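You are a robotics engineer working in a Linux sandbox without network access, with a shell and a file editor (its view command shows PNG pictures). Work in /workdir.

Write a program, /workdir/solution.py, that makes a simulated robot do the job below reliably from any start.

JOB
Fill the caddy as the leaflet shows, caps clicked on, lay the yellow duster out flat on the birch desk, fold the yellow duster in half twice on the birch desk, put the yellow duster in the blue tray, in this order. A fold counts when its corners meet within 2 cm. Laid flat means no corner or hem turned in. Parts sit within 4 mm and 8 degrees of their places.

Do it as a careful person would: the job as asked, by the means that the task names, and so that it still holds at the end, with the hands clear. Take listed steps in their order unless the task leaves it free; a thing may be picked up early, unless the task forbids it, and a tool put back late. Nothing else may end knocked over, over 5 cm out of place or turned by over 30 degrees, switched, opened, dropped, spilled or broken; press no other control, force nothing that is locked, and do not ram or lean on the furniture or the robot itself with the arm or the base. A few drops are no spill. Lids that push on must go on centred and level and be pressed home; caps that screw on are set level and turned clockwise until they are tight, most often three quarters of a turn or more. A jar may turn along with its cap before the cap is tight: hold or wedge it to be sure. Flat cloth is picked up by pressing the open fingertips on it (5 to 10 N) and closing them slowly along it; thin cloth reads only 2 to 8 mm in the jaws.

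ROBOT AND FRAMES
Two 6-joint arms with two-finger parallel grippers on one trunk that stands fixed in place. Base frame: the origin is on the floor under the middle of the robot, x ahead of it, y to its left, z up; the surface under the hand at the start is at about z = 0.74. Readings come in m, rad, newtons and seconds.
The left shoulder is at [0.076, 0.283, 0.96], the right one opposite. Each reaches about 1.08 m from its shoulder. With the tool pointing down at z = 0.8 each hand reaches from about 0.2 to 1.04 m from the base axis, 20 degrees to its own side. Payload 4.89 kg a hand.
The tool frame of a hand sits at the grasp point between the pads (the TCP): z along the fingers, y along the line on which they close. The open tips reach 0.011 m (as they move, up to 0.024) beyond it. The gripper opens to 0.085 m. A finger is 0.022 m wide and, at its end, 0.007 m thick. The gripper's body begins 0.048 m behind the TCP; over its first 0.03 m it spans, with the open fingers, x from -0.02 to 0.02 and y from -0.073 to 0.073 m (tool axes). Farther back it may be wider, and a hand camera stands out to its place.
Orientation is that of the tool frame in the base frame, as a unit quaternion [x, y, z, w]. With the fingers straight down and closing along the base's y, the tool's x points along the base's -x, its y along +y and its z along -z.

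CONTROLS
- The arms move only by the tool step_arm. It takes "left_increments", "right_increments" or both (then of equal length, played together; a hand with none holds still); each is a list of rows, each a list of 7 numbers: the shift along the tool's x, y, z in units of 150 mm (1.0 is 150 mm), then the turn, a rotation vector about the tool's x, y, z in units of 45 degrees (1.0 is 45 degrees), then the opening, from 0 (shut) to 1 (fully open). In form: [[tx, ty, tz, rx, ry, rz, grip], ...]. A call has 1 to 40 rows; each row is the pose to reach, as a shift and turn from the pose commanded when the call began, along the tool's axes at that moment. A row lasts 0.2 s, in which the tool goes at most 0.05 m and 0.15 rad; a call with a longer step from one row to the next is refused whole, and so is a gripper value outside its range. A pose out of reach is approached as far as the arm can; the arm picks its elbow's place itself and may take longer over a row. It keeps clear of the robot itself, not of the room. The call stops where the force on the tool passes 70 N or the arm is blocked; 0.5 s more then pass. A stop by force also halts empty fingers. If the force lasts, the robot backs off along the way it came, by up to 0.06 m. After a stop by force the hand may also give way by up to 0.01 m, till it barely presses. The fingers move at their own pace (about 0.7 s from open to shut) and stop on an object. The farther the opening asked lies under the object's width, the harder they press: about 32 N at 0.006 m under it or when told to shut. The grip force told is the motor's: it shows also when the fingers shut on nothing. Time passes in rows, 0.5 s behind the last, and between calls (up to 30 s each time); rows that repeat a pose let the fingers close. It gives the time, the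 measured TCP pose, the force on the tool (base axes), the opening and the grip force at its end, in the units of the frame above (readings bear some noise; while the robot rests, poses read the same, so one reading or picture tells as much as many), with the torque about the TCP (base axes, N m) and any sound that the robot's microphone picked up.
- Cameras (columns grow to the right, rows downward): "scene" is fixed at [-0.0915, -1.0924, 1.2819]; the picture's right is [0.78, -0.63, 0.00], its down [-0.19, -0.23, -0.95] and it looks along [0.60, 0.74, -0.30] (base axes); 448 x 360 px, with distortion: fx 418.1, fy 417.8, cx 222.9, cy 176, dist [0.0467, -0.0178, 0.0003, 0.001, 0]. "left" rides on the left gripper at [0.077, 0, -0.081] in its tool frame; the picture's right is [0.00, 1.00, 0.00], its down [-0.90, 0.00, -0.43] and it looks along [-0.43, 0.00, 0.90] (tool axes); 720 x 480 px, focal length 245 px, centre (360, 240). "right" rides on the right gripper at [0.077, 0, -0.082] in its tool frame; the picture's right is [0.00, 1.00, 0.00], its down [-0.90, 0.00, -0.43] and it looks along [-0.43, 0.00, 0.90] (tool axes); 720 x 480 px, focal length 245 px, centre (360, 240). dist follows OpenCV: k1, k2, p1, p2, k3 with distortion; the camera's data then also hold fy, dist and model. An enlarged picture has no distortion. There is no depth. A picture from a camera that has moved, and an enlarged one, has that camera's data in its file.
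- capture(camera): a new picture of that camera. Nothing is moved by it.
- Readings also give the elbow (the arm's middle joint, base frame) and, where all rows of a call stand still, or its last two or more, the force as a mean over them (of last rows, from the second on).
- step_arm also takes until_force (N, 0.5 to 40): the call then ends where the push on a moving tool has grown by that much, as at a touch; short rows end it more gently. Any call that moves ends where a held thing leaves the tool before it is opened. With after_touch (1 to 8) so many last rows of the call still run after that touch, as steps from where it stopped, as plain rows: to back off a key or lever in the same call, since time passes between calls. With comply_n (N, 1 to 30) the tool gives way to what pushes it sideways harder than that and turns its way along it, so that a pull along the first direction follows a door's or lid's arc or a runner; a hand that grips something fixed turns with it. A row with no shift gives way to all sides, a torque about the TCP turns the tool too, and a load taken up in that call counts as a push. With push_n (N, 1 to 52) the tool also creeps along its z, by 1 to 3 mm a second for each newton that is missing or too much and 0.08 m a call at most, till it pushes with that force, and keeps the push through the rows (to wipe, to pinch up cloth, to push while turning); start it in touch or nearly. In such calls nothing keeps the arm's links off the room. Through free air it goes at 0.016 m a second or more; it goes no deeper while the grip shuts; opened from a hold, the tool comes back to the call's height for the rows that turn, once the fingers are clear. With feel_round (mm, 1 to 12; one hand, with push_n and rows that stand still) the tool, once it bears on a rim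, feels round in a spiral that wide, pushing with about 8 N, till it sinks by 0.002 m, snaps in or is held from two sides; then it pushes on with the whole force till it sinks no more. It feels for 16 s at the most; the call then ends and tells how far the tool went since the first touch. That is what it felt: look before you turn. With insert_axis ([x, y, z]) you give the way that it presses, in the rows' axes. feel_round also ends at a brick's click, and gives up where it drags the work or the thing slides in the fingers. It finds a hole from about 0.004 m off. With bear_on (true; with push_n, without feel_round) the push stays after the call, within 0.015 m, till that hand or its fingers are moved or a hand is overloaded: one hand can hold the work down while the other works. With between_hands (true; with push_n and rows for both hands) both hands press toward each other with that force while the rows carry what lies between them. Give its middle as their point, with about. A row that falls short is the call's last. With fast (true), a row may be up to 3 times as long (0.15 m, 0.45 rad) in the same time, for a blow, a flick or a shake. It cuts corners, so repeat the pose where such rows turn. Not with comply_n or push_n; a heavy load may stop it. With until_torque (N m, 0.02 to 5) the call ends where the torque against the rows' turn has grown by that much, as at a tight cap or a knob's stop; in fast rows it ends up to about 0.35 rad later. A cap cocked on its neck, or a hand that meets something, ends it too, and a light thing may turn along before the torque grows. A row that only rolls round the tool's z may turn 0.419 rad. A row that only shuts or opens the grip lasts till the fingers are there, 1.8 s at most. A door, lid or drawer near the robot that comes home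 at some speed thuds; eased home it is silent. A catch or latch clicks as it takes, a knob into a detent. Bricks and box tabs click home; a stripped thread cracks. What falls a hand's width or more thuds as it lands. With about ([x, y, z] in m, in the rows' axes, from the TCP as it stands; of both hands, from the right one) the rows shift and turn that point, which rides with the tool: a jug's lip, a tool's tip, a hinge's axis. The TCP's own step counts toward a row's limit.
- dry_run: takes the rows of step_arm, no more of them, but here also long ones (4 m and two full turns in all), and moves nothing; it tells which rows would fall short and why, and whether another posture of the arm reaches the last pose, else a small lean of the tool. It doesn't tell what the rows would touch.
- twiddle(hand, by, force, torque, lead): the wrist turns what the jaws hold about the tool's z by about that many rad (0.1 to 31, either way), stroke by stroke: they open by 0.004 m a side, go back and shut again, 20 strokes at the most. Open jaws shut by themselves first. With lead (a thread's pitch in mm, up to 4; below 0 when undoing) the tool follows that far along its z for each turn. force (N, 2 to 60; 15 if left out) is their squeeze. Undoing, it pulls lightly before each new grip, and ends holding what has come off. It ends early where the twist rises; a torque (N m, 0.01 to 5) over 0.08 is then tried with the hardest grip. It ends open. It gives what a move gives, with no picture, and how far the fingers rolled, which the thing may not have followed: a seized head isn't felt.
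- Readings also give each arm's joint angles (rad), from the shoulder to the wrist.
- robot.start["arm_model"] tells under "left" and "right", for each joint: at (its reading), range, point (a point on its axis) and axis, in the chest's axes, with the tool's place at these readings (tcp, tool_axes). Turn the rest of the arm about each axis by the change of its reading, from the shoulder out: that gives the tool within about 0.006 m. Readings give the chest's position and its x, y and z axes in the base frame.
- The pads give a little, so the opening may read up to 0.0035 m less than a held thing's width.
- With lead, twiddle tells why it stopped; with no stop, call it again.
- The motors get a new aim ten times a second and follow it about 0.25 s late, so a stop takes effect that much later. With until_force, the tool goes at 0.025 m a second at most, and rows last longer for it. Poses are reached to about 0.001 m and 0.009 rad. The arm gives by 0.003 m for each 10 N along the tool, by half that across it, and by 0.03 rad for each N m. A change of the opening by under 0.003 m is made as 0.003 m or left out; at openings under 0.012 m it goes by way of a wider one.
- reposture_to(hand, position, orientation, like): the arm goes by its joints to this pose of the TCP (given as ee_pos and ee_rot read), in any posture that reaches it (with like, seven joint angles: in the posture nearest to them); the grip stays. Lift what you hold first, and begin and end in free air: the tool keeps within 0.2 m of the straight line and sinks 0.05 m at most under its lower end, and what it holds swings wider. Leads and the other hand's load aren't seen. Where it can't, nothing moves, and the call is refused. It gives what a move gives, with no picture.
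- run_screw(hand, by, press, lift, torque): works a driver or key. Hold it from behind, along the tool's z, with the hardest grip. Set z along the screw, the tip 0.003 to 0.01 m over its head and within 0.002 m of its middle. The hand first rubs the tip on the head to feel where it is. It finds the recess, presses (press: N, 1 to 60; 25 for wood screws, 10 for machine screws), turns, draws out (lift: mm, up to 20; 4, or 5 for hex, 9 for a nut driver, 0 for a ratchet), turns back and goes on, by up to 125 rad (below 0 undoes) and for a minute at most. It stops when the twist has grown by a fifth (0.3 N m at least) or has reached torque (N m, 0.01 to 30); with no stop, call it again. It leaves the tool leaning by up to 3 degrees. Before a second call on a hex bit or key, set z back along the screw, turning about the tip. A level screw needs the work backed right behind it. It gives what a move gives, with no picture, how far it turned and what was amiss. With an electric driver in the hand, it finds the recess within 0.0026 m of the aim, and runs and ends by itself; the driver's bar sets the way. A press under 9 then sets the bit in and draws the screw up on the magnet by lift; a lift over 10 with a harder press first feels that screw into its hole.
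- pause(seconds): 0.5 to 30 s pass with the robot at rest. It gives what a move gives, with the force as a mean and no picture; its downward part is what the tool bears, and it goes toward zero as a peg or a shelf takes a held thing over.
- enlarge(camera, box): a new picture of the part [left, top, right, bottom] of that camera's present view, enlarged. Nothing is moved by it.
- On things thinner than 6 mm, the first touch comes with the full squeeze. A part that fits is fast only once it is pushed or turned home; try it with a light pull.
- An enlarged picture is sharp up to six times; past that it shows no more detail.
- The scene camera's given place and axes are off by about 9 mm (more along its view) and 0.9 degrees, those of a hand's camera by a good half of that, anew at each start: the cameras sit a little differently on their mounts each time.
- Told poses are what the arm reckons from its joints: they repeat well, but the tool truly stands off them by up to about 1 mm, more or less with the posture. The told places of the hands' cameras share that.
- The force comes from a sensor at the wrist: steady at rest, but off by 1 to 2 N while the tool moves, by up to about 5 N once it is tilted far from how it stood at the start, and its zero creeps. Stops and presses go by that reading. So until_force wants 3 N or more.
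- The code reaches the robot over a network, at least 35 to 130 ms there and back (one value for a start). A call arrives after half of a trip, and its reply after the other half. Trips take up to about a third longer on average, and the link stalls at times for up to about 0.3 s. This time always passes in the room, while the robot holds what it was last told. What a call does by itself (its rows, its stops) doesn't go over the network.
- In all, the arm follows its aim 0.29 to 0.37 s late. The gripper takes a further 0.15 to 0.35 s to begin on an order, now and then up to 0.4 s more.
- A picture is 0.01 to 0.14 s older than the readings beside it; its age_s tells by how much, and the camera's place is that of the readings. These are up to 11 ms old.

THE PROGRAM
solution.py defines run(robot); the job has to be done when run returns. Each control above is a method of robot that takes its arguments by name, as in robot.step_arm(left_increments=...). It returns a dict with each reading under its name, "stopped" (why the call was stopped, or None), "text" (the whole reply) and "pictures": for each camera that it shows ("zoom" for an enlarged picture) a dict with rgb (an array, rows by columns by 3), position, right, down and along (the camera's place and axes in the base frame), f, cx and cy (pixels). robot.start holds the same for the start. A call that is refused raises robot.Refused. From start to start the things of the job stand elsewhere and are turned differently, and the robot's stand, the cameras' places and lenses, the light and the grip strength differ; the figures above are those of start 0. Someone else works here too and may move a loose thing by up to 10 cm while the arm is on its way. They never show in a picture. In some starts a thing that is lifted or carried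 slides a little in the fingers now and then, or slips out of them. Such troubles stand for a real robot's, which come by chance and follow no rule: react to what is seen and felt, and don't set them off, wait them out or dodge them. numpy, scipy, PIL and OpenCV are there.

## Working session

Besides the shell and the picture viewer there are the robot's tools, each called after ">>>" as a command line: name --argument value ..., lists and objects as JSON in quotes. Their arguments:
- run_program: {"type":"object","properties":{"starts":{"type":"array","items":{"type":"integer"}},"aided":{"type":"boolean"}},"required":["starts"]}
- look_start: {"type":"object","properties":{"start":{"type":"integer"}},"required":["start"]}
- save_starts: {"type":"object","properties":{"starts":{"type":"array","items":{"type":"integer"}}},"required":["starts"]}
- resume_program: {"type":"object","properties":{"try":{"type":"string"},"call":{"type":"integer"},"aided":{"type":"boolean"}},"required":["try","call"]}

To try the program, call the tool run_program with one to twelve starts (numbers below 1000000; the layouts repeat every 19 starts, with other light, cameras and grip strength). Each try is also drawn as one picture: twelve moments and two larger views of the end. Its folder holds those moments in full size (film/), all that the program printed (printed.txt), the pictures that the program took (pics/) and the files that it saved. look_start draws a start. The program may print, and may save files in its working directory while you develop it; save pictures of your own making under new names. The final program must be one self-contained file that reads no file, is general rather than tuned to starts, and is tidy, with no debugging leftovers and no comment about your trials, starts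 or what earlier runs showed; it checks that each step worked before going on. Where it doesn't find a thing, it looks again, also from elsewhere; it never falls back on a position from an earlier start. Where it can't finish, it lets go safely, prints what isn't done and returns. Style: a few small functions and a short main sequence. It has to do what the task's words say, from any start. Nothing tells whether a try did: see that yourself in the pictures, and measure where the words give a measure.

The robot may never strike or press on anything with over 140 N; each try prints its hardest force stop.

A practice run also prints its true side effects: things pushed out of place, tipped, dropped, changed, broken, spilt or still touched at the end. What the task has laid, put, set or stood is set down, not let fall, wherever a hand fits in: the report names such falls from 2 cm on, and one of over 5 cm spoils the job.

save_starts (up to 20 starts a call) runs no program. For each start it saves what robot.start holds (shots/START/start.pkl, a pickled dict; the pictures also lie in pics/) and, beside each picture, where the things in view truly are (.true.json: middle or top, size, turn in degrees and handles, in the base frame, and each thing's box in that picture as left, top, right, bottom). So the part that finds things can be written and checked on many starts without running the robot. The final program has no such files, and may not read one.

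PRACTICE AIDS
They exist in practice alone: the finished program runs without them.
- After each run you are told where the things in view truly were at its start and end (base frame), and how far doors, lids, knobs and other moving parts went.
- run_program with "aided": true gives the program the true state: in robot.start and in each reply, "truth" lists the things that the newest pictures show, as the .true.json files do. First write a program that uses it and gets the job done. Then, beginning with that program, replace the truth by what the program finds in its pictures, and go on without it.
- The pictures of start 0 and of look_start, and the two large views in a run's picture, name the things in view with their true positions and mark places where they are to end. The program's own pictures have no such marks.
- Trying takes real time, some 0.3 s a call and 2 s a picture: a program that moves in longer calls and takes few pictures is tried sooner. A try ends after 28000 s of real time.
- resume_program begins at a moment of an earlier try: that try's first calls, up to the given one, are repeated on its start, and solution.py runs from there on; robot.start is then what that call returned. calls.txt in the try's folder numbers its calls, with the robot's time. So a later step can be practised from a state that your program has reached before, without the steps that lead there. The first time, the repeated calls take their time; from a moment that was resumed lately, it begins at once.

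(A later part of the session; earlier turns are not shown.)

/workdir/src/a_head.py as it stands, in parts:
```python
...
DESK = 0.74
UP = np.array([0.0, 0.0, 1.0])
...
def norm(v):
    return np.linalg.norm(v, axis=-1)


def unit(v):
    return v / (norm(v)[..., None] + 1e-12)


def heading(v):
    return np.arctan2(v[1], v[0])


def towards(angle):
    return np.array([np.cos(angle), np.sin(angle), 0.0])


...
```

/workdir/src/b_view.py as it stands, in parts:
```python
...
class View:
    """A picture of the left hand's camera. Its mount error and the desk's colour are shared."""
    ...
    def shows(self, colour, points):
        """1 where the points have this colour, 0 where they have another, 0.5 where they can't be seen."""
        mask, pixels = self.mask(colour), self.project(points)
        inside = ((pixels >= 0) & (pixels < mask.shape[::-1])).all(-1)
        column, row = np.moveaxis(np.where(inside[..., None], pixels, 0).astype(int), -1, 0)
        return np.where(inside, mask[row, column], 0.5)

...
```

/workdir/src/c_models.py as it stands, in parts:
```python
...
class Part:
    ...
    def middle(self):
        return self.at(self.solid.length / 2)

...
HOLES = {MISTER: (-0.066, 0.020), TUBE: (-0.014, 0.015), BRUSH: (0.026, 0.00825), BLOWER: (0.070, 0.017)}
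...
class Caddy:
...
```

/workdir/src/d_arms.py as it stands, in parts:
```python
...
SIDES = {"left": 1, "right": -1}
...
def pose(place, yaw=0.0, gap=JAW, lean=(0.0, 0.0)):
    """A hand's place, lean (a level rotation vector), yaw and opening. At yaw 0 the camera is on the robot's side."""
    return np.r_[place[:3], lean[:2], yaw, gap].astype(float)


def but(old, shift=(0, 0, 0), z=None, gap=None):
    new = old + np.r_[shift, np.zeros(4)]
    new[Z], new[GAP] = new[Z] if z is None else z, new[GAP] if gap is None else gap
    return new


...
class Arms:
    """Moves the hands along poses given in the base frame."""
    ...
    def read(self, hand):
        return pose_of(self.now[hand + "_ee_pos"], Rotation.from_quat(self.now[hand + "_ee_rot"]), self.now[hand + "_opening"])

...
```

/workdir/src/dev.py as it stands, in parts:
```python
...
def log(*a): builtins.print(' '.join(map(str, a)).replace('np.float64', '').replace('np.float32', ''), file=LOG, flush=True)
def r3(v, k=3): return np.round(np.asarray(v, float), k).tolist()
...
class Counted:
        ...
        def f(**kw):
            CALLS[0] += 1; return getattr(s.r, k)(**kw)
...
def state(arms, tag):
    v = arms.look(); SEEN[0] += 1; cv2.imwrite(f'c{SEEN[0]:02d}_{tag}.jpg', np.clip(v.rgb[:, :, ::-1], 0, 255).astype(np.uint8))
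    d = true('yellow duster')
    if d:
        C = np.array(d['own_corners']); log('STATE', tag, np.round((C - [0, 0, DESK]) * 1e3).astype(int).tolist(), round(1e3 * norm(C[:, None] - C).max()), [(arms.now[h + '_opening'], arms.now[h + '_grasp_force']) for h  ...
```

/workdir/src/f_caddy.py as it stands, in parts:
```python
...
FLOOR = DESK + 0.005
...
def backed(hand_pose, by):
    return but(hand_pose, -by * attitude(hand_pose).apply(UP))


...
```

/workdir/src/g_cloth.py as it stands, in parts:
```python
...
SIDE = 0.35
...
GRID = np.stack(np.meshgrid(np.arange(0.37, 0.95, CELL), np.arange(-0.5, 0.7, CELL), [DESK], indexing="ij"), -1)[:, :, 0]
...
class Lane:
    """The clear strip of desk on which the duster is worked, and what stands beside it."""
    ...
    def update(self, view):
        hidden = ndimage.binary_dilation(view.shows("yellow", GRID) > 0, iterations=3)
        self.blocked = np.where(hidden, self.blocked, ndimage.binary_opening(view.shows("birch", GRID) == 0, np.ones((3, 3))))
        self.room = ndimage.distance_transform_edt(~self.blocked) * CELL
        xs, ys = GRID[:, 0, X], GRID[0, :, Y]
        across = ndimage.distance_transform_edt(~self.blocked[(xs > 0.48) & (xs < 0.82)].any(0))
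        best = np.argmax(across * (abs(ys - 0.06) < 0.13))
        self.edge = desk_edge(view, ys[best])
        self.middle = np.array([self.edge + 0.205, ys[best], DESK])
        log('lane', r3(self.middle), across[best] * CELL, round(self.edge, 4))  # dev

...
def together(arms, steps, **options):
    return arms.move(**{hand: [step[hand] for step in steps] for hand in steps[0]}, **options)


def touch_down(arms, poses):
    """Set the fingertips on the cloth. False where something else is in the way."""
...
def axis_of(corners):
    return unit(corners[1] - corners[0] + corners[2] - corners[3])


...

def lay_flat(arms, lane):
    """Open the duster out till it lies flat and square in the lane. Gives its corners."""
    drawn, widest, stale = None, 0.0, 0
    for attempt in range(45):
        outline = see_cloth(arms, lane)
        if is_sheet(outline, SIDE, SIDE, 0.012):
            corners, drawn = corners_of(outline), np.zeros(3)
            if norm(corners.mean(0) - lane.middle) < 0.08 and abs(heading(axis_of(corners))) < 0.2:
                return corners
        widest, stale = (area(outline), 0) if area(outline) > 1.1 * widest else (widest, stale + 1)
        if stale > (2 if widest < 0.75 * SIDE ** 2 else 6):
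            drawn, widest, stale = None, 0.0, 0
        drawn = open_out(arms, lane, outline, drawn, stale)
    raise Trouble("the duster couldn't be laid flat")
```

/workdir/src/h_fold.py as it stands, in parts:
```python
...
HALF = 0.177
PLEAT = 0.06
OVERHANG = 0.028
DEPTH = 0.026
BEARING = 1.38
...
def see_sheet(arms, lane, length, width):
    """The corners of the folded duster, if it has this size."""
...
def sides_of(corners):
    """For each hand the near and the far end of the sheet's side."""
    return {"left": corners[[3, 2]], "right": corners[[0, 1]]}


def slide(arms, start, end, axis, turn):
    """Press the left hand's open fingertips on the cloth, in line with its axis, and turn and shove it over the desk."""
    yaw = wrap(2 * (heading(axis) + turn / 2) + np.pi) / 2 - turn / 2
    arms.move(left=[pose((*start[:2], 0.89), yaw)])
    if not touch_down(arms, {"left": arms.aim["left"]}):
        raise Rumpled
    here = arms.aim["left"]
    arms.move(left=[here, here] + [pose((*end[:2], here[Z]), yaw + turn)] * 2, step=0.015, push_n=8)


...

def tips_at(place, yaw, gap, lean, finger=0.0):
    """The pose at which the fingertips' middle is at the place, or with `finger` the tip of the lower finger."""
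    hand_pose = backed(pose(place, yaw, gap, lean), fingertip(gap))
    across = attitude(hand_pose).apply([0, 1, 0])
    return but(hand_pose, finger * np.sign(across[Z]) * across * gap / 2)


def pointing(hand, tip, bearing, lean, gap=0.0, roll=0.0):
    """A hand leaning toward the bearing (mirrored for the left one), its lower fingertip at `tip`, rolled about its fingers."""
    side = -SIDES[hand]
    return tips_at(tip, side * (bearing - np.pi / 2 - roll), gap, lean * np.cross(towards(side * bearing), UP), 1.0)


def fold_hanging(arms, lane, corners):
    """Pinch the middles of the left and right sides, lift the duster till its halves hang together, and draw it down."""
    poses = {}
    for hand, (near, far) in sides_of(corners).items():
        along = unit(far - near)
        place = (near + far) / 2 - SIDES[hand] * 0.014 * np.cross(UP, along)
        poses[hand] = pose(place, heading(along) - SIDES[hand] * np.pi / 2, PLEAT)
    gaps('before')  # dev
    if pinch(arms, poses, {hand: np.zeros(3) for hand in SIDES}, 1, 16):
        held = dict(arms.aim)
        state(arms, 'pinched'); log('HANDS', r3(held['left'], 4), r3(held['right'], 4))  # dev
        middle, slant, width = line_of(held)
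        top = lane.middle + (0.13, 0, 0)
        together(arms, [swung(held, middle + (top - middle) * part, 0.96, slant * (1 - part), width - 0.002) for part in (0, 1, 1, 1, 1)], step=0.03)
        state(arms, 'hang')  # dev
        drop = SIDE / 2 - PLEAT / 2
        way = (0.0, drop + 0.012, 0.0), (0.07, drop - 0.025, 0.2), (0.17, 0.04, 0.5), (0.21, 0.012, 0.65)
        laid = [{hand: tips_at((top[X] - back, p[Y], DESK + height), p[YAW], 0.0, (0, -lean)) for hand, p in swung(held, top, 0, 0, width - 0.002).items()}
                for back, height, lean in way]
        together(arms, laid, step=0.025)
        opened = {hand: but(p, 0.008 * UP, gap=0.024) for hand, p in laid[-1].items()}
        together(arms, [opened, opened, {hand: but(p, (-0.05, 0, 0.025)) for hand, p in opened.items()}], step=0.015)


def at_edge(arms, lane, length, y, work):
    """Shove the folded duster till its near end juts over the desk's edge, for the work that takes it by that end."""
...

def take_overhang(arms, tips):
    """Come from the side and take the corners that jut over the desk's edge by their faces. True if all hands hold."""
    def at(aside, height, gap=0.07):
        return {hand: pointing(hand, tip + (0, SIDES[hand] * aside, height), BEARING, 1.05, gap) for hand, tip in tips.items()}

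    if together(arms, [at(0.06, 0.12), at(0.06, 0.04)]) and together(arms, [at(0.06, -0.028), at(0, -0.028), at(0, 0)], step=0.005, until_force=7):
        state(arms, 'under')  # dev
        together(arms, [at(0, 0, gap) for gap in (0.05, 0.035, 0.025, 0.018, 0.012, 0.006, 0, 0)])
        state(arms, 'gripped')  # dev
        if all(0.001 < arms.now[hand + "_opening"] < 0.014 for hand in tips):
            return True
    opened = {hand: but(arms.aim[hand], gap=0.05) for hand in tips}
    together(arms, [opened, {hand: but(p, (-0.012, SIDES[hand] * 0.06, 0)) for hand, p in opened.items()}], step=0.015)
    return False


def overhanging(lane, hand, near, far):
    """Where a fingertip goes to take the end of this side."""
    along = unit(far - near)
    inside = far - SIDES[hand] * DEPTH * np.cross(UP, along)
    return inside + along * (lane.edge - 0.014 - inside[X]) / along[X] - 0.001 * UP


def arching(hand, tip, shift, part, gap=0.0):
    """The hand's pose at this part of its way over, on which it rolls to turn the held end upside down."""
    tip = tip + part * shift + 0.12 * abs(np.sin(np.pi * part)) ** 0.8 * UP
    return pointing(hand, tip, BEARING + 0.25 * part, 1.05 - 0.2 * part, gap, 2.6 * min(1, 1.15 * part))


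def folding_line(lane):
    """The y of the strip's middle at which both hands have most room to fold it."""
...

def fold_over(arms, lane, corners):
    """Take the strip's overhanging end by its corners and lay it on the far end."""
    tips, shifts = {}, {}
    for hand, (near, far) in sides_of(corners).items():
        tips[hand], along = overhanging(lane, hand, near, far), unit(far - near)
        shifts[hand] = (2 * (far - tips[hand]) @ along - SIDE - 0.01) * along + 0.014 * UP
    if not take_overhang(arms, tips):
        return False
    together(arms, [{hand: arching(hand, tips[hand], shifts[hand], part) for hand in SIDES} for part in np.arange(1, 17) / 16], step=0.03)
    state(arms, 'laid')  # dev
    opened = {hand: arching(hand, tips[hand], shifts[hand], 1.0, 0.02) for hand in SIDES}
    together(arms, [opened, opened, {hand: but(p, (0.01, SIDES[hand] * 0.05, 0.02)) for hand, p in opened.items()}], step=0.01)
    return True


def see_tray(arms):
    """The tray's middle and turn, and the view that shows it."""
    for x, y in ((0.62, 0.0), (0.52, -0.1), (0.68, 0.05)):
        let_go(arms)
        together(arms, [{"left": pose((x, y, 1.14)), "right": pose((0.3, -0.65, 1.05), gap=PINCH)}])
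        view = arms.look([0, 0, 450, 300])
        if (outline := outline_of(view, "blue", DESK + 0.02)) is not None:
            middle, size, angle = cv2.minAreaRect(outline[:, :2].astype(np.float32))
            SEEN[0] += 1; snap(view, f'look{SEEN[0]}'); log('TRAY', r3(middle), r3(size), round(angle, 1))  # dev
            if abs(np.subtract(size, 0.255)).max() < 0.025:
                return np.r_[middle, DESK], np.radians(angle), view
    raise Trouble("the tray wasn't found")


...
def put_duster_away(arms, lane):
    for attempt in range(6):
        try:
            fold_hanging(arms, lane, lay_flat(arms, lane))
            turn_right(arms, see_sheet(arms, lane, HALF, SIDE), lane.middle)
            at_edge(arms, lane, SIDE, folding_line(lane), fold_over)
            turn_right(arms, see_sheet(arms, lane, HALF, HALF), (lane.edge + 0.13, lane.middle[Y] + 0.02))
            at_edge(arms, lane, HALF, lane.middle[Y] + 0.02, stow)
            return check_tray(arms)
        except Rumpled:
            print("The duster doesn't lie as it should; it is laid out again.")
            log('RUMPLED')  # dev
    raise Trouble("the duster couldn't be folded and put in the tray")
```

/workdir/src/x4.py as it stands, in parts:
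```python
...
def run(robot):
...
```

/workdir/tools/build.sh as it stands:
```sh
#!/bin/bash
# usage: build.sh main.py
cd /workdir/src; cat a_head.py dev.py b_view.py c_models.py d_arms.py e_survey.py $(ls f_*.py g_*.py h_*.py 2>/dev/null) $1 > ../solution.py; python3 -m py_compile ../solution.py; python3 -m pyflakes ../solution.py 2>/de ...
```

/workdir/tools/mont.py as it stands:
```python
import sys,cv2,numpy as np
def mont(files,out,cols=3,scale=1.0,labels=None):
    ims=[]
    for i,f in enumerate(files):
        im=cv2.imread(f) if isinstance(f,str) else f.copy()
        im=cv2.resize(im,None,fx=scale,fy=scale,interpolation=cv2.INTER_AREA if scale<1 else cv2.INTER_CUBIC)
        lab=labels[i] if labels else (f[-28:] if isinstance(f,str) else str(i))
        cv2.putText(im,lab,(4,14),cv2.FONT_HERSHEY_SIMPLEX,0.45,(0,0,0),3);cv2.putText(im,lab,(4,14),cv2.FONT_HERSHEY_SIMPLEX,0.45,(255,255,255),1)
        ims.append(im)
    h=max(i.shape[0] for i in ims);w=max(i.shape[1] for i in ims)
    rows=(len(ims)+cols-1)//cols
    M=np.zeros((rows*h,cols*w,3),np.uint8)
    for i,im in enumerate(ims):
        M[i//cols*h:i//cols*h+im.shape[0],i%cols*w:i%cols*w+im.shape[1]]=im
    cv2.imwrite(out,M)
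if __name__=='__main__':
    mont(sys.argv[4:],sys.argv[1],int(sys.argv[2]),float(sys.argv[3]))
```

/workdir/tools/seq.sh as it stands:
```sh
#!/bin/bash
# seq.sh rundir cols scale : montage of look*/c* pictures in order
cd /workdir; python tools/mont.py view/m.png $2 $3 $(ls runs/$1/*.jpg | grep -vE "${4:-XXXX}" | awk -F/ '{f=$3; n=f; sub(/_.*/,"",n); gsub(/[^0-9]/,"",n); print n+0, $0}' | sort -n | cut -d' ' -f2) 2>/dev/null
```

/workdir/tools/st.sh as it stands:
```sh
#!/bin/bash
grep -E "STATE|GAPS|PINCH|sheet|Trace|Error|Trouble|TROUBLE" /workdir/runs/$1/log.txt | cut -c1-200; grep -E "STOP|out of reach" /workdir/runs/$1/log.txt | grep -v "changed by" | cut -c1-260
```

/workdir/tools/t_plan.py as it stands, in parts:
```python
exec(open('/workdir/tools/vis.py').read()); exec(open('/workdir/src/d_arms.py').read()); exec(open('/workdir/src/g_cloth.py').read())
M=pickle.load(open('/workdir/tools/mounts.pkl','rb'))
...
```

```bash
cd /workdir; cp src/h_fold.py old/h_fold_032.py; python - <<'EOF'
p='src/h_fold.py'; s=open(p).read()
s=s.replace("PLEAT = 0.06\n","")
a=s.index("def slide("); b=s.index("def tips_at(")
s=s[:a]+'''def shove(arms, start, start_yaw, end, end_yaw, aside=0.0):
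    """Press open fingertips on the cloth, the left hand's or with `aside` both hands', and shove and turn it over the desk."""
    def hands_at(place, yaw, heights):
        return {hand: pose(np.r_[place[:2], z] + SIDES[hand] * aside * towards(yaw + np.pi / 2), yaw) for hand, z in heights.items()}

    above = hands_at(start, start_yaw, dict.fromkeys(SIDES if aside else ["left"], 0.89))
    if not together(arms, [above]) or not touch_down(arms, above):
        raise Rumpled
    here = {hand: arms.aim[hand] for hand in above}
    there = hands_at(end, end_yaw, {hand: p[Z] for hand, p in here.items()})
    together(arms, [here, here, there, there], step=0.015, push_n=8)


def turn_right(arms, corners, end):
    shove(arms, corners.mean(0), heading(axis_of(corners)), end, -np.pi / 2)


'''+s[b:]
a=s.index("def fold_hanging("); b=s.index("def take_overhang(")
s=s[:a]+'''def at_edge(arms, lane, length, width, work):
    """Shove the duster till its near end juts over the desk's edge, for the work that takes it by that end."""
    for attempt in range(7):
        corners = see_sheet(arms, lane, length, width)
        along, goal = axis_of(corners), np.array([lane.edge - OVERHANG, lane.middle[Y] - 0.01, DESK])
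        near = corners[1:3] - length * along
        log('EDGE', r3(near[:, X] - goal[X]), r3(near[:, Y].mean() - goal[Y]), round(heading(along), 3))  # dev
        if abs(near[:, X] - goal[X]).max() > 0.008 or abs(near[:, Y].mean() - goal[Y]) > 0.025:
            shove(arms, near.mean(0) + 0.06 * along, heading(along), goal + (0.06, 0, 0), 0.0, 0.11 * (width == SIDE))
        elif work(arms, lane, corners):
            return
    raise Rumpled


'''+s[b:]
a=s.index("def arching("); b=s.index("def see_tray(")
s=s[:a]+'''def fold_over(arms, lane, corners):
    """Take the overhanging end by its corners and lay it on the far end, the hands rolling over with it."""
    tips, shifts = {}, {}
    for hand, (near, far) in sides_of(corners).items():
        tips[hand], along = overhanging(lane, hand, near, far), unit(far - near)
        shifts[hand] = (2 * (far - tips[hand]) @ along - SIDE - 0.01) * along + 0.014 * UP
    last_lean = 0.4 if norm(corners[0] - corners[3]) > 0.25 else 0.7

    def at(part, gap=0.0):
        return {hand: pointing(hand, tips[hand] + part * shifts[hand] + 0.12 * abs(np.sin(np.pi * part)) ** 0.8 * UP, BEARING + 0.25 * part,
                               np.interp(part, (0, 0.8), (1.05, last_lean)), gap, 2.6 * min(1, 1.15 * part)) for hand in SIDES}

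    if not take_overhang(arms, tips):
        return False
    together(arms, [at(part) for part in np.arange(1, 17) / 16], step=0.03)
    state(arms, 'laid')  # dev
    opened = at(1.0, 0.02)
    together(arms, [opened, opened, {hand: but(backed(p, 0.025), (0.005, SIDES[hand] * 0.025, 0)) for hand, p in opened.items()}], step=0.01)
    return True


'''+s[b:]
s=s.replace('''            fold_hanging(arms, lane, lay_flat(arms, lane))
''','''            lay_flat(arms, lane)
            at_edge(arms, lane, SIDE, SIDE, fold_over)
''')
s=s.replace("at_edge(arms, lane, SIDE, folding_line(lane), fold_over)","at_edge(arms, lane, SIDE, HALF, fold_over)")
s=s.replace("at_edge(arms, lane, HALF, lane.middle[Y] + 0.02, stow)","at_edge(arms, lane, HALF, HALF, stow)")
s=s.replace("(lane.edge + 0.13, lane.middle[Y] + 0.02)","(lane.edge + 0.13, lane.middle[Y])")
s=s.replace("0.001 < arms.now[hand","0.0007 < arms.now[hand")
open(p,'w').write(s)
p='src/g_cloth.py'; s=open(p).read()
s=s.replace('''        self.blocked = np.where(hidden, self.blocked, ndimage.binary_opening(view.shows("birch", GRID) == 0, np.ones((3, 3))))''',
'''        self.blocked = ndimage.binary_opening(np.where(hidden, self.blocked, view.shows("birch", GRID) == 0), np.ones((5, 5)))''')
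open(p,'w').write(s)
p='src/dev.py'; s=open(p).read()
s+='''

def side_look(arms, tag, at):
    r = arms.robot.capture(camera='scene'); p = r['pictures']['scene']; d = at - np.array(p['position'])
    u = np.array([p['cx'], p['cy']]) + p['f'] * np.array([d @ p['right'], d @ p['down']]) / (d @ p['along'])
    u = np.clip(u, (70, 70), np.array(p['rgb'].shape[1::-1]) - 70)
    r = arms.robot.enlarge(camera='scene', box=[int(v) for v in (*(u - 70), *(u + 70))]); SEEN[0] += 1
    cv2.imwrite(f'c{SEEN[0]:02d}_{tag}.jpg', r['pictures']['zoom']['rgb'][:, :, ::-1])


'''
open(p,'w').write(s)
EOF
cat > tools/mkres.py <<'EOF'
# mkres.py RUN_startS 'body' : main for a resume experiment
import sys,re
L=open(f'/workdir/runs/{sys.argv[1]}/log.txt').read()
m=re.search(r'MOUNT (\[.*?\]) (\[.*?\])',L); f=re.search(r'FILLED \S+ \S+ (\[.*?\]) (\S+)',L); y=re.findall(r'\nlane \[\S+ (\S+),',L)[3]
body='\n'.join('        '+l for l in sys.argv[2].strip().split('\n'))
things=f"caddy = Caddy(np.array({f[1]}), {f[2]}); things = [caddy] + [Part(s, np.r_[caddy.at(HOLES[s][0])[:2], FLOOR], UP) for s in HOLES]" if f else "things = []"
open('/workdir/src/x4.py','w').write(f'''def run(robot):
    View.mount = np.array({m[1]}); View.birch = np.array({m[2]})
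    {things}
    arms = Arms(Counted(robot)); lane = Lane(things); lane.middle[1] = {y}
    try:
{body}
    except Exception:
        import traceback; log(traceback.format_exc())
''')
EOF
sed -i "s/    state(arms, 'laid')  # dev/    state(arms, 'laid'); side_look(arms, 'laid', lane.middle)  # dev/" src/h_fold.py
python tools/mkres.py 032_start0 'at_edge(arms, lane, SIDE, SIDE, fold_over)
see_sheet(arms, lane, HALF, SIDE)'; bash tools/build.sh x4.py; sed -n 219,223p runs/032_start0/calls.txt
```

```text
219 462.1 s step_arm
220 464.8 s step_arm
221 464.9 s enlarge
222 468.0 s step_arm
223 469.4 s step_arm
```

>>> resume_program --try "032_start0" --call 220 --aided true

```text
start 0: the program ran to its end; ended at 510 s after 24 calls; force stops 0; side effects: none; picture: runs/033_start0/film.png
truly, at the start (base frame, m): cleaning caddy middle [0.747, 0.487, 0.757], turned -83.0 degrees; mister bottle middle [0.485, 0.463, 0.799], turned -169.0 degrees; swab tube middle [0.562, 0.533, 0.786], turned -172.0 degrees; dusting brush middle [0.597, 0.462, 0.802], turned -90.0 degrees; air blower middle [0.691, 0.528, 0.784], turned 111.0 degrees; mister cap middle [0.477, 0.529, 0.76], turned -55.0 degrees; tube cap middle [0.458, 0.399, 0.755], turned -103.0 degrees; yellow duster middle [0.721, 0.159, 0.758], its own corners [[0.677, 0.141, 0.741], [0.635, 0.211, 0.764], [0.811, 0.152, 0.744], [0.834, 0.077, 0.742]], 21% lying open; blue tray top [0.586, -0.22, 0.744], turned -91.0 degrees; blue tray middle [0.586, -0.22, 0.754], turned -91.0 degrees; bottle board middle [0.549, 0.462, 0.754], turned -90.0 degrees
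truly, at the end (base frame, m): cleaning caddy middle [0.747, 0.487, 0.757], turned -83.0 degrees; mister bottle middle [0.737, 0.553, 0.798], turned -69.0 degrees; swab tube middle [0.744, 0.503, 0.785], turned -71.0 degrees; dusting brush middle [0.749, 0.461, 0.801], turned 10.0 degrees; air blower middle [0.754, 0.419, 0.804], turned -145.0 degrees; mister cap middle [0.737, 0.553, 0.841], turned 45.0 degrees; tube cap middle [0.744, 0.503, 0.828], turned -6.0 degrees; yellow duster middle [0.647, 0.12, 0.743], its own corners [[0.735, -0.051, 0.741], [0.727, -0.038, 0.754], [0.722, 0.296, 0.743], [0.724, 0.299, 0.741]], 50% lying open; birch desk top [0.799, 0.137, 0.74], turned 90.0 degrees; blue tray top [0.586, -0.22, 0.744], turned -91.0 degrees; blue tray middle [0.586, -0.22, 0.754], turned -91.0 degrees
```

```bash
cd /workdir; bash tools/st.sh 033_start0; grep EDGE runs/033_start0/log.txt; bash tools/seq.sh runs/033_start0 4 0.66
```

```text
GAPS 0.35 0.35 [342, 326, 347, 350, 486, 479] 0.97 0.753 [[0.745, -0.053, 0.742], [0.405, -0.014, 0.741], [0.423, 0.312, 0.746], [0.77, 0.297, 0.741]]
sheet [0.3502, 0.3523, 0.3496, 0.3451] [0.009, 0.005, 0.007, 0.005] 0.993 [[0.398, -0.027], [0.747, -0.05], [0.77, 0.302], [0.421, 0.318]]
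GAPS 0.35 0.35 [329, 331, 349, 349, 486, 473] 0.95 0.749 [[0.72, -0.053, 0.742], [0.392, -0.039, 0.72], [0.377, 0.292, 0.73], [0.726, 0.296, 0.741]]
sheet [0.3312, 0.3493, 0.3393, 0.3476] [0.005, 0.005, 0.007, 0.007] 0.952 [[0.391, -0.048], [0.722, -0.048], [0.724, 0.301], [0.385, 0.299]]
STATE under [[720, -53, 2], [389, -35, 6], [376, 290, 15], [726, 296, 1]] 486 [(0.0703, 0.1), (0.0703, 0.0)]
STATE gripped [[720, -53, 2], [387, -35, 6], [375, 284, 7], [726, 296, 1]] 482 [(0.0024, 31.9), (0.0019, 32.1)]
STATE laid [[735, -51, 1], [697, -30, 25], [712, 277, 27], [725, 299, 1]] 350 [(0.0019, 31.7), (0.0019, 32.0)]
GAPS 0.177 0.35 [20, 334, 4, 350, 347, 337] 0.5 0.757 [[0.735, -0.051, 0.741], [0.727, -0.038, 0.754], [0.722, 0.296, 0.743], [0.724, 0.299, 0.741]]
sheet [0.1698, 0.3533, 0.1769, 0.3585] [0.003, 0.007, 0.006, 0.002] 0.992 [[0.565, -0.063], [0.734, -0.053], [0.724, 0.3], [0.547, 0.295]]
EDGE [0.027, 0.049] 0.02 -0.056
EDGE [0.002, 0.005] 0.0 0.003ls: cannot access 'runs/runs/033_start0/*.jpg': No such file or directory
```

View /workdir/view/m.png

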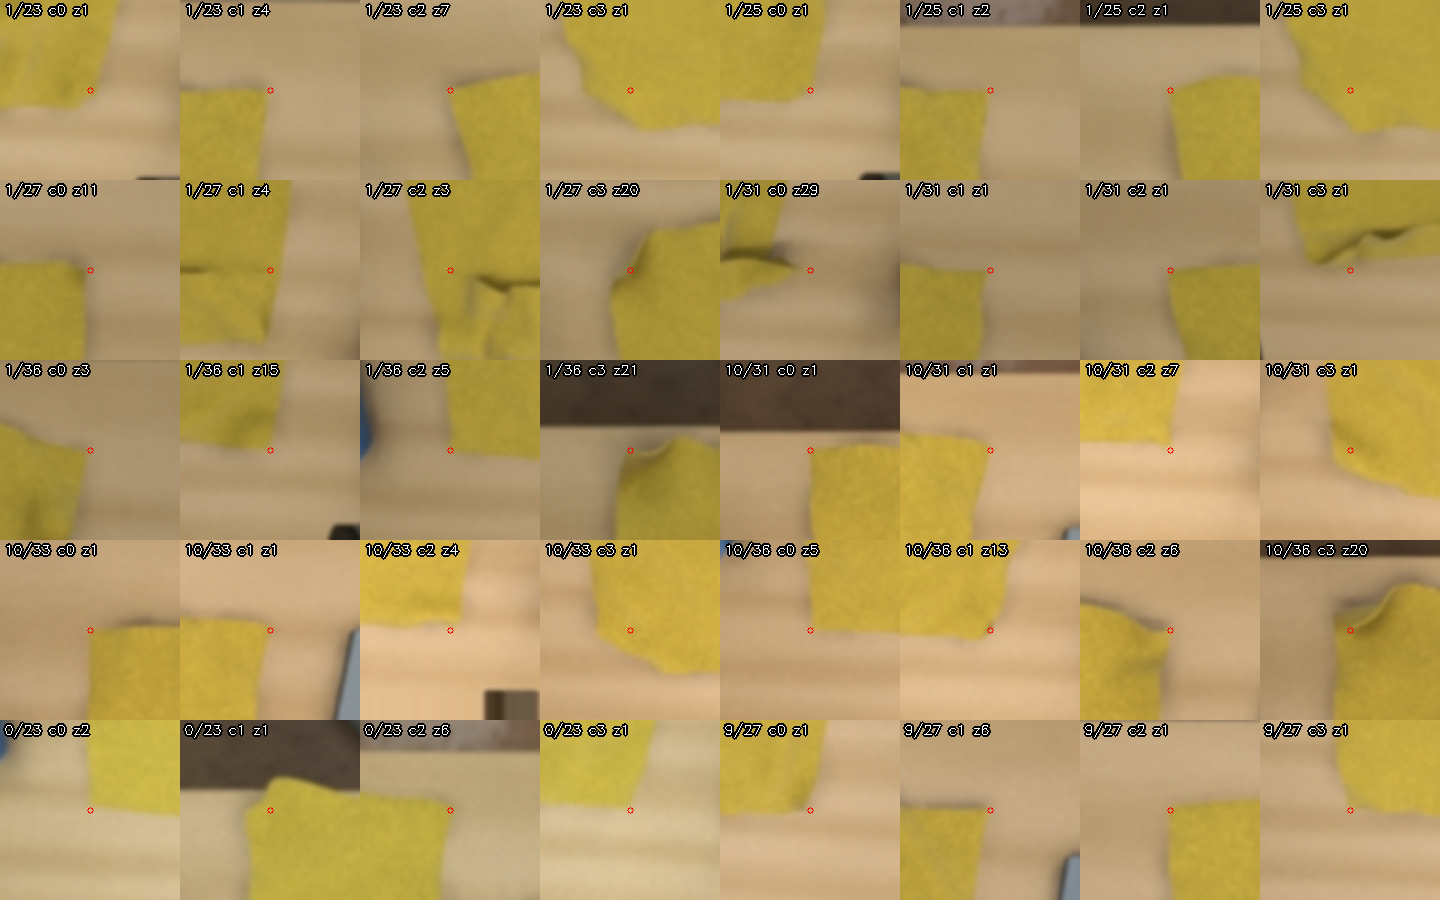

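```bash
cd /workdir; bash tools/seq.sh 033_start0 4 0.66; grep -E "^  #" runs/033_start0/log.txt | tail -12 | cut -c1-200
```

```text
  #15 t=498.6 re=939 l n=26 aim=[0.645, 0.284, 0.847, -0.4, 0.005, 2.417, 0.0] d=[-0.1, -0.9, -0.6] F=[0.7, -1.2, -0.1] op=0.0019 gf=32.0  
  #15 t=498.6 re=939 r n=26 aim=[0.641, -0.032, 0.847, 0.4, 0.005, -2.417, 0.0] d=[0.5, 0.5, -2.1] F=[0.4, -0.3, 0.1] op=0.0019 gf=31.6  
  #16 t=500.5 re=947 l n=6 aim=[0.706, 0.284, 0.775, -0.399, 0.024, 2.541, 0.0] d=[-0.3, 0.2, 0.3] F=[0.3, -1.4, 0.2] op=0.0019 gf=31.7  
  #16 t=500.5 re=947 r n=6 aim=[0.701, -0.032, 0.775, 0.399, 0.024, -2.541, 0.0] d=[0.1, -0.4, 0.1] F=[0.4, -0.7, -0.5] op=0.0019 gf=32.0  
  #20 t=503.0 re=961 l n=8 aim=[0.706, 0.311, 0.801, -0.399, 0.024, 2.541, 0.02] d=[-0.5, 0.0, -0.0] F=[0.8, 0.0, -1.2] op=0.0199 gf=0.1  
  #20 t=503.0 re=961 r n=8 aim=[0.701, -0.058, 0.801, 0.399, 0.024, -2.541, 0.02] d=[-0.5, -0.3, 0.3] F=[0.6, -1.0, 0.4] op=0.0199 gf=0.1  
  #21 t=504.7 re=963 l n=3 aim=[0.706, 0.311, 0.89, -0.398, 0.023, 2.544, 0.04] d=[0.4, -0.4, -0.2] F=[1.2, 0.4, -1.1] op=0.04 gf=0.1  
  #21 t=504.7 re=963 r n=3 aim=[0.7, -0.059, 0.89, 0.399, 0.028, -2.54, 0.04] d=[0.2, -0.2, 0.6] F=[0.7, -0.9, -0.8] op=0.04 gf=0.0  
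  #22 t=509.4 re=968 l n=20 aim=[0.588, 0.143, 1.128, -0.019, 0.001, 0.121, 0.085] d=[-0.2, 0.1, -0.3] F=[1.0, -0.7, -0.5] op=0.0852 gf=0.1  
  #22 t=509.4 re=968 r n=20 aim=[0.51, -0.255, 0.995, 0.019, 0.001, -0.121, 0.04] d=[-1.3, 1.0, -0.7] F=[0.7, -0.4, 0.4] op=0.04 gf=0.1  
  #23 t=510.2 re=969 l n=1 aim=[0.582, 0.135, 1.14, 0.0, 0.0, 0.0, 0.085] d=[0.2, -0.5, -0.6] F=[0.0, -0.2, -0.4] op=0.0852 gf=0.1  
  #23 t=510.2 re=969 r n=1 aim=[0.5, -0.265, 1.0, 0.0, 0.0, 0.0, 0.04] d=[0.5, -0.6, 0.7] F=[0.2, -0.8, -0.1] op=0.04 gf=0.0  
```

View /workdir/view/m.png

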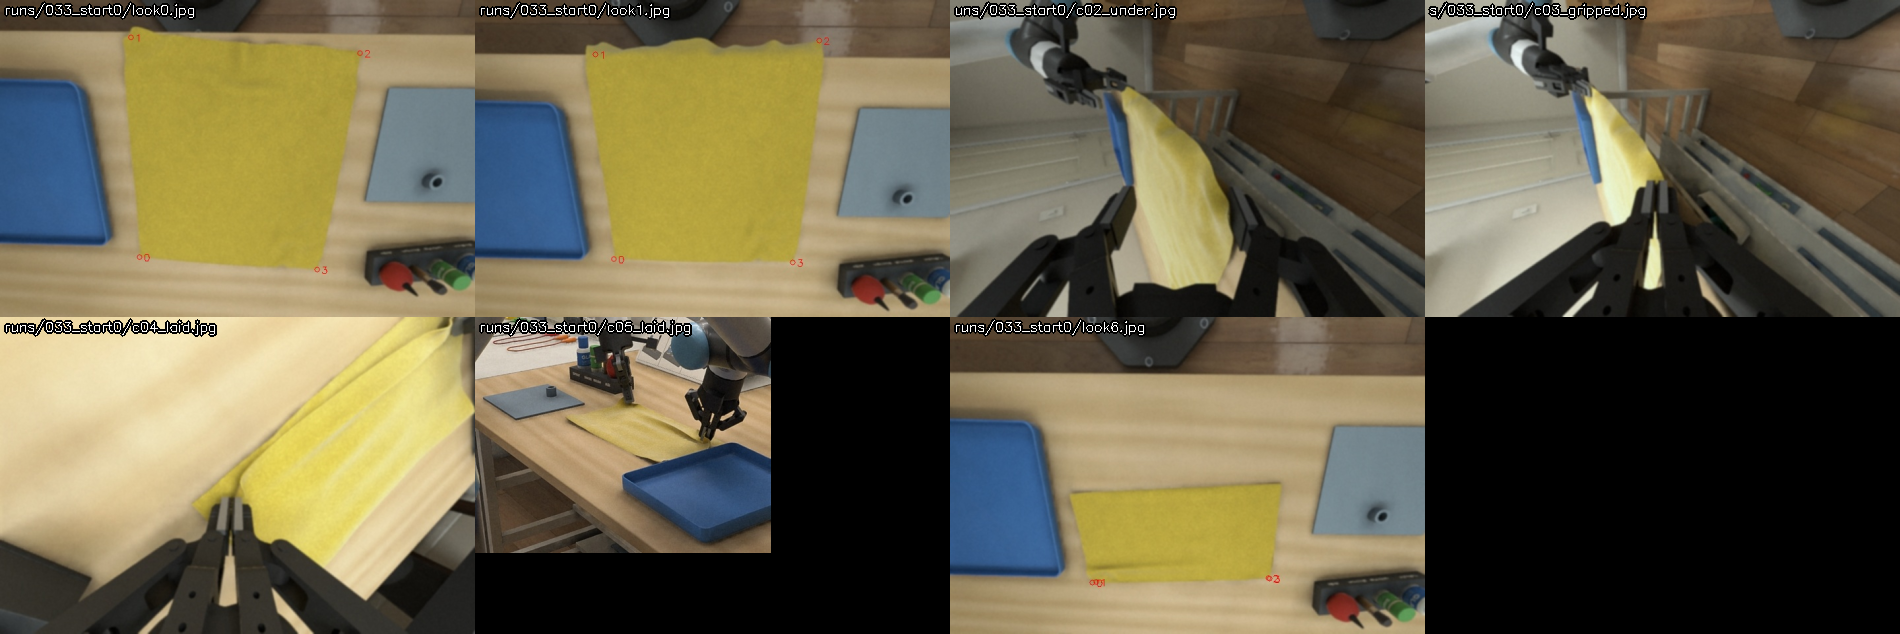

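```bash
cd /workdir; cat > tools/fo.py <<'EOF'
import sys,re,glob,ast,numpy as np
run=sys.argv[1]; starts=sys.argv[2:] or sorted([d.split('start')[1] for d in glob.glob(f'/workdir/runs/{run}_start*')],key=int)
I=lambda v:str(np.round(v).astype(int).tolist()).replace(' ','')
for s in starts:
    G=None
    for l in open(f'/workdir/runs/{run}_start{s}/log.txt'):
        if l.startswith('STATE gripped'): G=np.array(ast.literal_eval(l[l.index('[['):l.index(']]')+2])); op=re.findall(r'\((0\.\d+),',l); laid=False
        if l.startswith('STATE laid'): laid=True
        if l.startswith('GAPS') and G is not None:
            if laid:
                C=(np.array(ast.literal_eval(l[l.index('[['):]))-[0,0,0.74])*1e3
                o=G[:,0].argsort(); top=sorted(o[:2],key=lambda i:-G[i,1]); bot=sorted(o[2:],key=lambda i:-G[i,1])
                if G[top[0],1]-G[top[1],1]>200: print(s,'F1',op,'drag',I((C-G)[bot,:2]),'top-bottom',I(C[top,:2]-C[bot,:2]),'z',I(C[top,2]),I(C[bot,2]))
                else: print(s,'F2',op,'drag',I((C-G)[bot,:2].mean(0)),'top-bottom',I(C[top,:2].mean(0)-C[bot,:2].mean(0)),'z',I(C[top,2]),I(C[bot,2]),'max',round(np.linalg.norm(C[:,None]-C,axis=2).max()))
            G=None
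EOF
python tools/fo.py 032; python tools/fo.py 033
```

```text
0 F2 ['0.0103', '0.0024'] drag [7,-2] top-bottom [-10,-1] z [7,1] [1,3] max 26
1 F2 ['0.0023', '0.0026'] drag [10,-2] top-bottom [-16,11] z [24,8] [3,1] max 44
2 F2 ['0.0092', '0.0024'] drag [2,-2] top-bottom [6,12] z [9,3] [1,5] max 23
3 F2 ['0.0036', '0.0029'] drag [13,18] top-bottom [10,2] z [6,1] [1,6] max 25
4 F2 ['0.0032', '0.0028'] drag [6,-4] top-bottom [-6,4] z [17,19] [12,2] max 24
4 F2 ['0.0084', '0.0024'] drag [12,1] top-bottom [-6,0] z [13,9] [5,1] max 17
6 F2 ['0.0032', '0.0029'] drag [8,-2] top-bottom [-8,-4] z [14,14] [17,1] max 19
7 F2 ['0.0035', '0.0035'] drag [6,0] top-bottom [-10,2] z [11,7] [5,1] max 15
8 F2 ['0.0029', '0.0024'] drag [1,-2] top-bottom [-4,7] z [9,7] [3,6] max 21
9 F2 ['0.0023', '0.0017'] drag [27,30] top-bottom [-9,-4] z [17,10] [1,1] max 34
10 F2 ['0.0028', '0.0028'] drag [6,-1] top-bottom [-14,4] z [15,18] [13,6] max 43
0 F1 ['0.0024', '0.0019'] drag [[-2,3],[15,2]] top-bottom [[-2,-3],[-8,13]] z [3,14] [1,1]
```

```bash
cd /workdir; for s in 3 9; do grep -E "STATE (gripped|laid)|GAPS 0.177 0.177" runs/032_start$s/log.txt | head -3 | cut -c1-200; done; grep -A12 "STATE gripped" runs/032_start9/log.txt | head -13 | cut -c1-220
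sed -i 's/0.12 \* abs(np.sin(np.pi \* part)) \*\* 0.8 \* UP/0.145 * abs(np.sin(np.pi * part)) ** 0.9 * UP/' src/h_fold.py
python tools/mkres.py 032_start0 'at_edge(arms, lane, SIDE, SIDE, fold_over)
c = see_sheet(arms, lane, HALF, SIDE); inward = unit(c[3] - c[2] + (c[2] - c[1]) * 0.5) * (1, 1, 0); inward = unit(np.array([-1.0, 1, 0]))
at = lambda d, h: pose(c[1] + d * inward + UP * (fingertip(0) + h), -np.pi / 4, 0.0)
arms.move(left=[pose((0.55, 0.35, 1.1))], right=[at(0.05, 0.1)])
for push in (10, 35):
    arms.move(right=[at(0.055, 0.04), at(0.055, 0.04)]); arms.move(right=[at(0.055, 0.005), at(0.012, 0.005)], step=0.006); state(arms, "wiped")
    arms.move(right=[at(0.012, 0.003)] * 20, push_n=push); state(arms, "pressed")
    arms.move(right=[at(0.012, 0.06)] * 4); state(arms, "lifted"); side_look(arms, "lifted", c[1])
arms.robot.pause(seconds=10); state(arms, "later")'; bash tools/build.sh x4.py
```

```text
STATE gripped [[376, -13, 14], [730, -2, 1], [718, -20, 6], [366, -15, 17]] 365 [(0.0036, 22.7), (0.0029, 22.7)]
STATE laid [[725, -3, 34], [735, -2, 1], [723, -20, 6], [729, -6, 38]] 38 [(0.0036, 23.0), (0.0031, 23.0)]
GAPS 0.177 0.177 [9, 22, 24, 12, 14, 13] 0.26 0.769 [[0.742, 0.008, 0.746], [0.742, 0.016, 0.741], [0.732, -0.003, 0.746], [0.753, 0.009, 0.741]]
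STATE gripped [[719, 41, 1], [714, 61, 1], [380, 50, -19], [375, 29, 12]] 344 [(0.0023, 28.7), (0.0017, 23.7)]
STATE laid [[726, 40, 1], [721, 60, 1], [710, 67, 19], [715, 43, 31]] 36 [(0.0023, 28.4), (0.0017, 23.6)]
GAPS 0.177 0.177 [21, 18, 33, 15, 32, 31] 0.27 0.773 [[0.747, 0.071, 0.741], [0.74, 0.091, 0.741], [0.73, 0.093, 0.757], [0.739, 0.061, 0.75]]
STATE gripped [[719, 41, 1], [714, 61, 1], [380, 50, -19], [375, 29, 12]] 344 [(0.0023, 28.7), (0.0017, 23.7)]
  #319 t=698.2 re=1860 l n=32 aim=[0.703, 0.196, 0.769, -0.849, 0.05, 2.541, 0.0] d=[0.9, 0.1, -0.4] F=[-0.1, -0.1, 3.2] op=0.0023 gf=28.4  
  #319 t=698.2 re=1860 r n=32 aim=[0.711, 0.042, 0.769, 0.849, 0.05, -2.541, 0.0] d=[0.7, -0.3, -0.6] F=[-1.7, -1.3, 0.1] op=0.0017 gf=23.6  
STATE laid [[726, 40, 1], [721, 60, 1], [710, 67, 19], [715, 43, 31]] 36 [(0.0023, 28.4), (0.0017, 23.6)]
  #321 t=700.8 re=1871 l n=9 aim=[0.707, 0.241, 0.795, -0.849, 0.05, 2.541, 0.02] d=[0.5, -0.3, -0.1] F=[0.6, -0.1, 0.6] op=0.0195 gf=0.1  
  #321 t=700.8 re=1871 r n=9 aim=[0.715, -0.002, 0.795, 0.849, 0.05, -2.541, 0.02] d=[-0.5, -0.2, 0.6] F=[-1.7, -1.5, 0.3] op=0.0195 gf=0.1  
  #322 t=702.9 re=1876 l n=4 aim=[0.707, 0.24, 0.89, -0.847, 0.053, 2.539, 0.04] d=[-0.2, 0.1, -0.1] F=[0.7, 0.3, 0.8] op=0.0403 gf=0.0  
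  #322 t=702.9 re=1876 r n=4 aim=[0.715, -0.002, 0.89, 0.847, 0.051, -2.541, 0.04] d=[0.2, -0.2, -0.5] F=[-1.5, -1.4, 0.3] op=0.0397 gf=0.0  
  #323 t=707.6 re=1881 l n=20 aim=[0.605, 0.153, 1.098, -0.141, 0.009, 0.423, 0.085] d=[-0.9, 0.6, -0.8] F=[0.2, -0.3, 0.2] op=0.0853 gf=0.1  
  #323 t=707.6 re=1881 r n=20 aim=[0.536, -0.221, 0.982, 0.141, 0.009, -0.423, 0.04] d=[0.4, 0.2, -0.0] F=[-0.4, -0.4, 0.2] op=0.0397 gf=0.0  
  #324 t=709.2 re=1883 l n=4 aim=[0.584, 0.135, 1.14, 0.0, 0.0, 0.0, 0.085] d=[0.4, -0.1, 0.3] F=[0.1, -0.4, -0.3] op=0.0853 gf=0.0  
  #324 t=709.2 re=1883 r n=4 aim=[0.5, -0.265, 1.0, 0.0, 0.0, 0.0, 0.04] d=[-0.7, 0.5, -0.5] F=[-0.1, -0.1, 0.4] op=0.0397 gf=0.0  
lane [0.605, 0.135, 0.74] 0.23500000000000001 0.4
```

>>> resume_program --try "032_start0" --call 220 --aided true

```text
start 0: the program ran to its end; ended at 548 s after 45 calls; force stops 0; side effects: none; picture: runs/034_start0/film.png
truly, at the start (base frame, m): cleaning caddy middle [0.747, 0.487, 0.757], turned -83.0 degrees; mister bottle middle [0.485, 0.463, 0.799], turned -169.0 degrees; swab tube middle [0.562, 0.533, 0.786], turned -172.0 degrees; dusting brush middle [0.597, 0.462, 0.802], turned -90.0 degrees; air blower middle [0.691, 0.528, 0.784], turned 111.0 degrees; mister cap middle [0.477, 0.529, 0.76], turned -55.0 degrees; tube cap middle [0.458, 0.399, 0.755], turned -103.0 degrees; yellow duster middle [0.721, 0.159, 0.758], its own corners [[0.677, 0.141, 0.741], [0.635, 0.211, 0.764], [0.811, 0.152, 0.744], [0.834, 0.077, 0.742]], 21% lying open; blue tray top [0.586, -0.22, 0.744], turned -91.0 degrees; blue tray middle [0.586, -0.22, 0.754], turned -91.0 degrees; bottle board middle [0.549, 0.462, 0.754], turned -90.0 degrees
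truly, at the end (base frame, m): cleaning caddy middle [0.747, 0.487, 0.757], turned -83.0 degrees; mister bottle middle [0.737, 0.553, 0.798], turned -69.0 degrees; swab tube middle [0.744, 0.503, 0.785], turned -71.0 degrees; dusting brush middle [0.749, 0.461, 0.801], turned 10.0 degrees; air blower middle [0.754, 0.419, 0.804], turned -145.0 degrees; mister cap middle [0.737, 0.553, 0.841], turned 45.0 degrees; tube cap middle [0.744, 0.503, 0.828], turned -6.0 degrees; yellow duster middle [0.665, 0.096, 0.743], its own corners [[0.746, -0.075, 0.742], [0.757, -0.066, 0.749], [0.733, 0.27, 0.752], [0.732, 0.276, 0.741]], 47% lying open; birch desk top [0.799, 0.137, 0.74], turned 90.0 degrees; blue tray top [0.586, -0.22, 0.744], turned -91.0 degrees; blue tray middle [0.586, -0.22, 0.754], turned -91.0 degrees; bottle board middle [0.549, 0.462, 0.754], turned -90.0 degrees; paper bundle middle [0.944, -0.289, 0.589], turned 90.0 degrees; paper bundle middle [0.944, -0.339, 0.589], turned 90.0 degrees; paper rack middle [0.944, -0.223, 0.513], turned -90.0 degrees
```

```bash
cd /workdir; bash tools/st.sh 034_start0; python tools/fo.py 034; bash tools/seq.sh 034_start0 4 0.66 'under|gripped|look0|look1'
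```

```text
GAPS 0.35 0.35 [342, 326, 347, 350, 486, 479] 0.97 0.753 [[0.745, -0.053, 0.742], [0.405, -0.014, 0.741], [0.423, 0.312, 0.746], [0.77, 0.297, 0.741]]
sheet [0.3502, 0.3522, 0.3495, 0.3451] [0.009, 0.005, 0.007, 0.005] 0.993 [[0.398, -0.027], [0.747, -0.05], [0.77, 0.301], [0.421, 0.318]]
GAPS 0.35 0.35 [329, 329, 348, 349, 485, 472] 0.95 0.749 [[0.719, -0.053, 0.742], [0.391, -0.037, 0.719], [0.377, 0.292, 0.729], [0.725, 0.296, 0.741]]
sheet [0.3305, 0.3498, 0.338, 0.345] [0.005, 0.005, 0.007, 0.007] 0.945 [[0.391, -0.047], [0.721, -0.049], [0.724, 0.301], [0.386, 0.298]]
STATE under [[719, -53, 2], [390, -36, 7], [376, 289, 16], [725, 296, 1]] 485 [(0.0703, 0.1), (0.0703, 0.1)]
STATE gripped [[719, -53, 2], [387, -34, 7], [374, 289, 13], [725, 296, 1]] 486 [(0.0019, 31.7), (0.0019, 31.7)]
STATE laid [[720, -53, 3], [696, -31, 27], [709, 281, 34], [728, 297, 1]] 350 [(0.0016, 31.7), (0.0019, 31.4)]
GAPS 0.177 0.35 [19, 333, 12, 350, 345, 338] 0.47 0.762 [[0.72, -0.052, 0.741], [0.725, -0.04, 0.755], [0.728, 0.293, 0.752], [0.729, 0.298, 0.741]]
sheet [0.1593, 0.3592, 0.159, 0.3552] [0.0, 0.002, 0.001, 0.0] 0.922 [[0.563, -0.053], [0.722, -0.059], [0.727, 0.301], [0.568, 0.303]]
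STATE wiped [[740, -70, 1], [752, -63, 9], [731, 275, 12], [731, 281, 1]] 351 [(0.0852, 0.1), (0.0, 26.0)]
STATE pressed [[740, -70, 1], [753, -63, 9], [731, 275, 12], [731, 281, 1]] 351 [(0.0852, 0.1), (0.0, 25.5)]
STATE lifted [[746, -75, 2], [756, -66, 9], [733, 270, 12], [732, 276, 1]] 351 [(0.0852, 0.1), (0.0, 25.7)]
STATE wiped [[746, -75, 2], [756, -66, 9], [733, 270, 12], [732, 276, 1]] 351 [(0.0852, 0.2), (0.0, 26.0)]
STATE pressed [[747, -75, 2], [757, -65, 9], [733, 270, 12], [732, 276, 1]] 351 [(0.0852, 0.0), (0.0, 25.7)]
STATE lifted [[746, -75, 2], [757, -66, 9], [733, 270, 12], [732, 276, 1]] 351 [(0.0852, 0.1), (0.0, 25.9)]
STATE later [[746, -75, 2], [757, -66, 9], [733, 270, 12], [732, 276, 1]] 351 [(0.0852, 0.1), (0.0, 25.9)]
0 F1 ['0.0019', '0.0019'] drag [[4,2],[1,1]] top-bottom [[-1,-5],[5,12]] z [12,15] [1,1]
```

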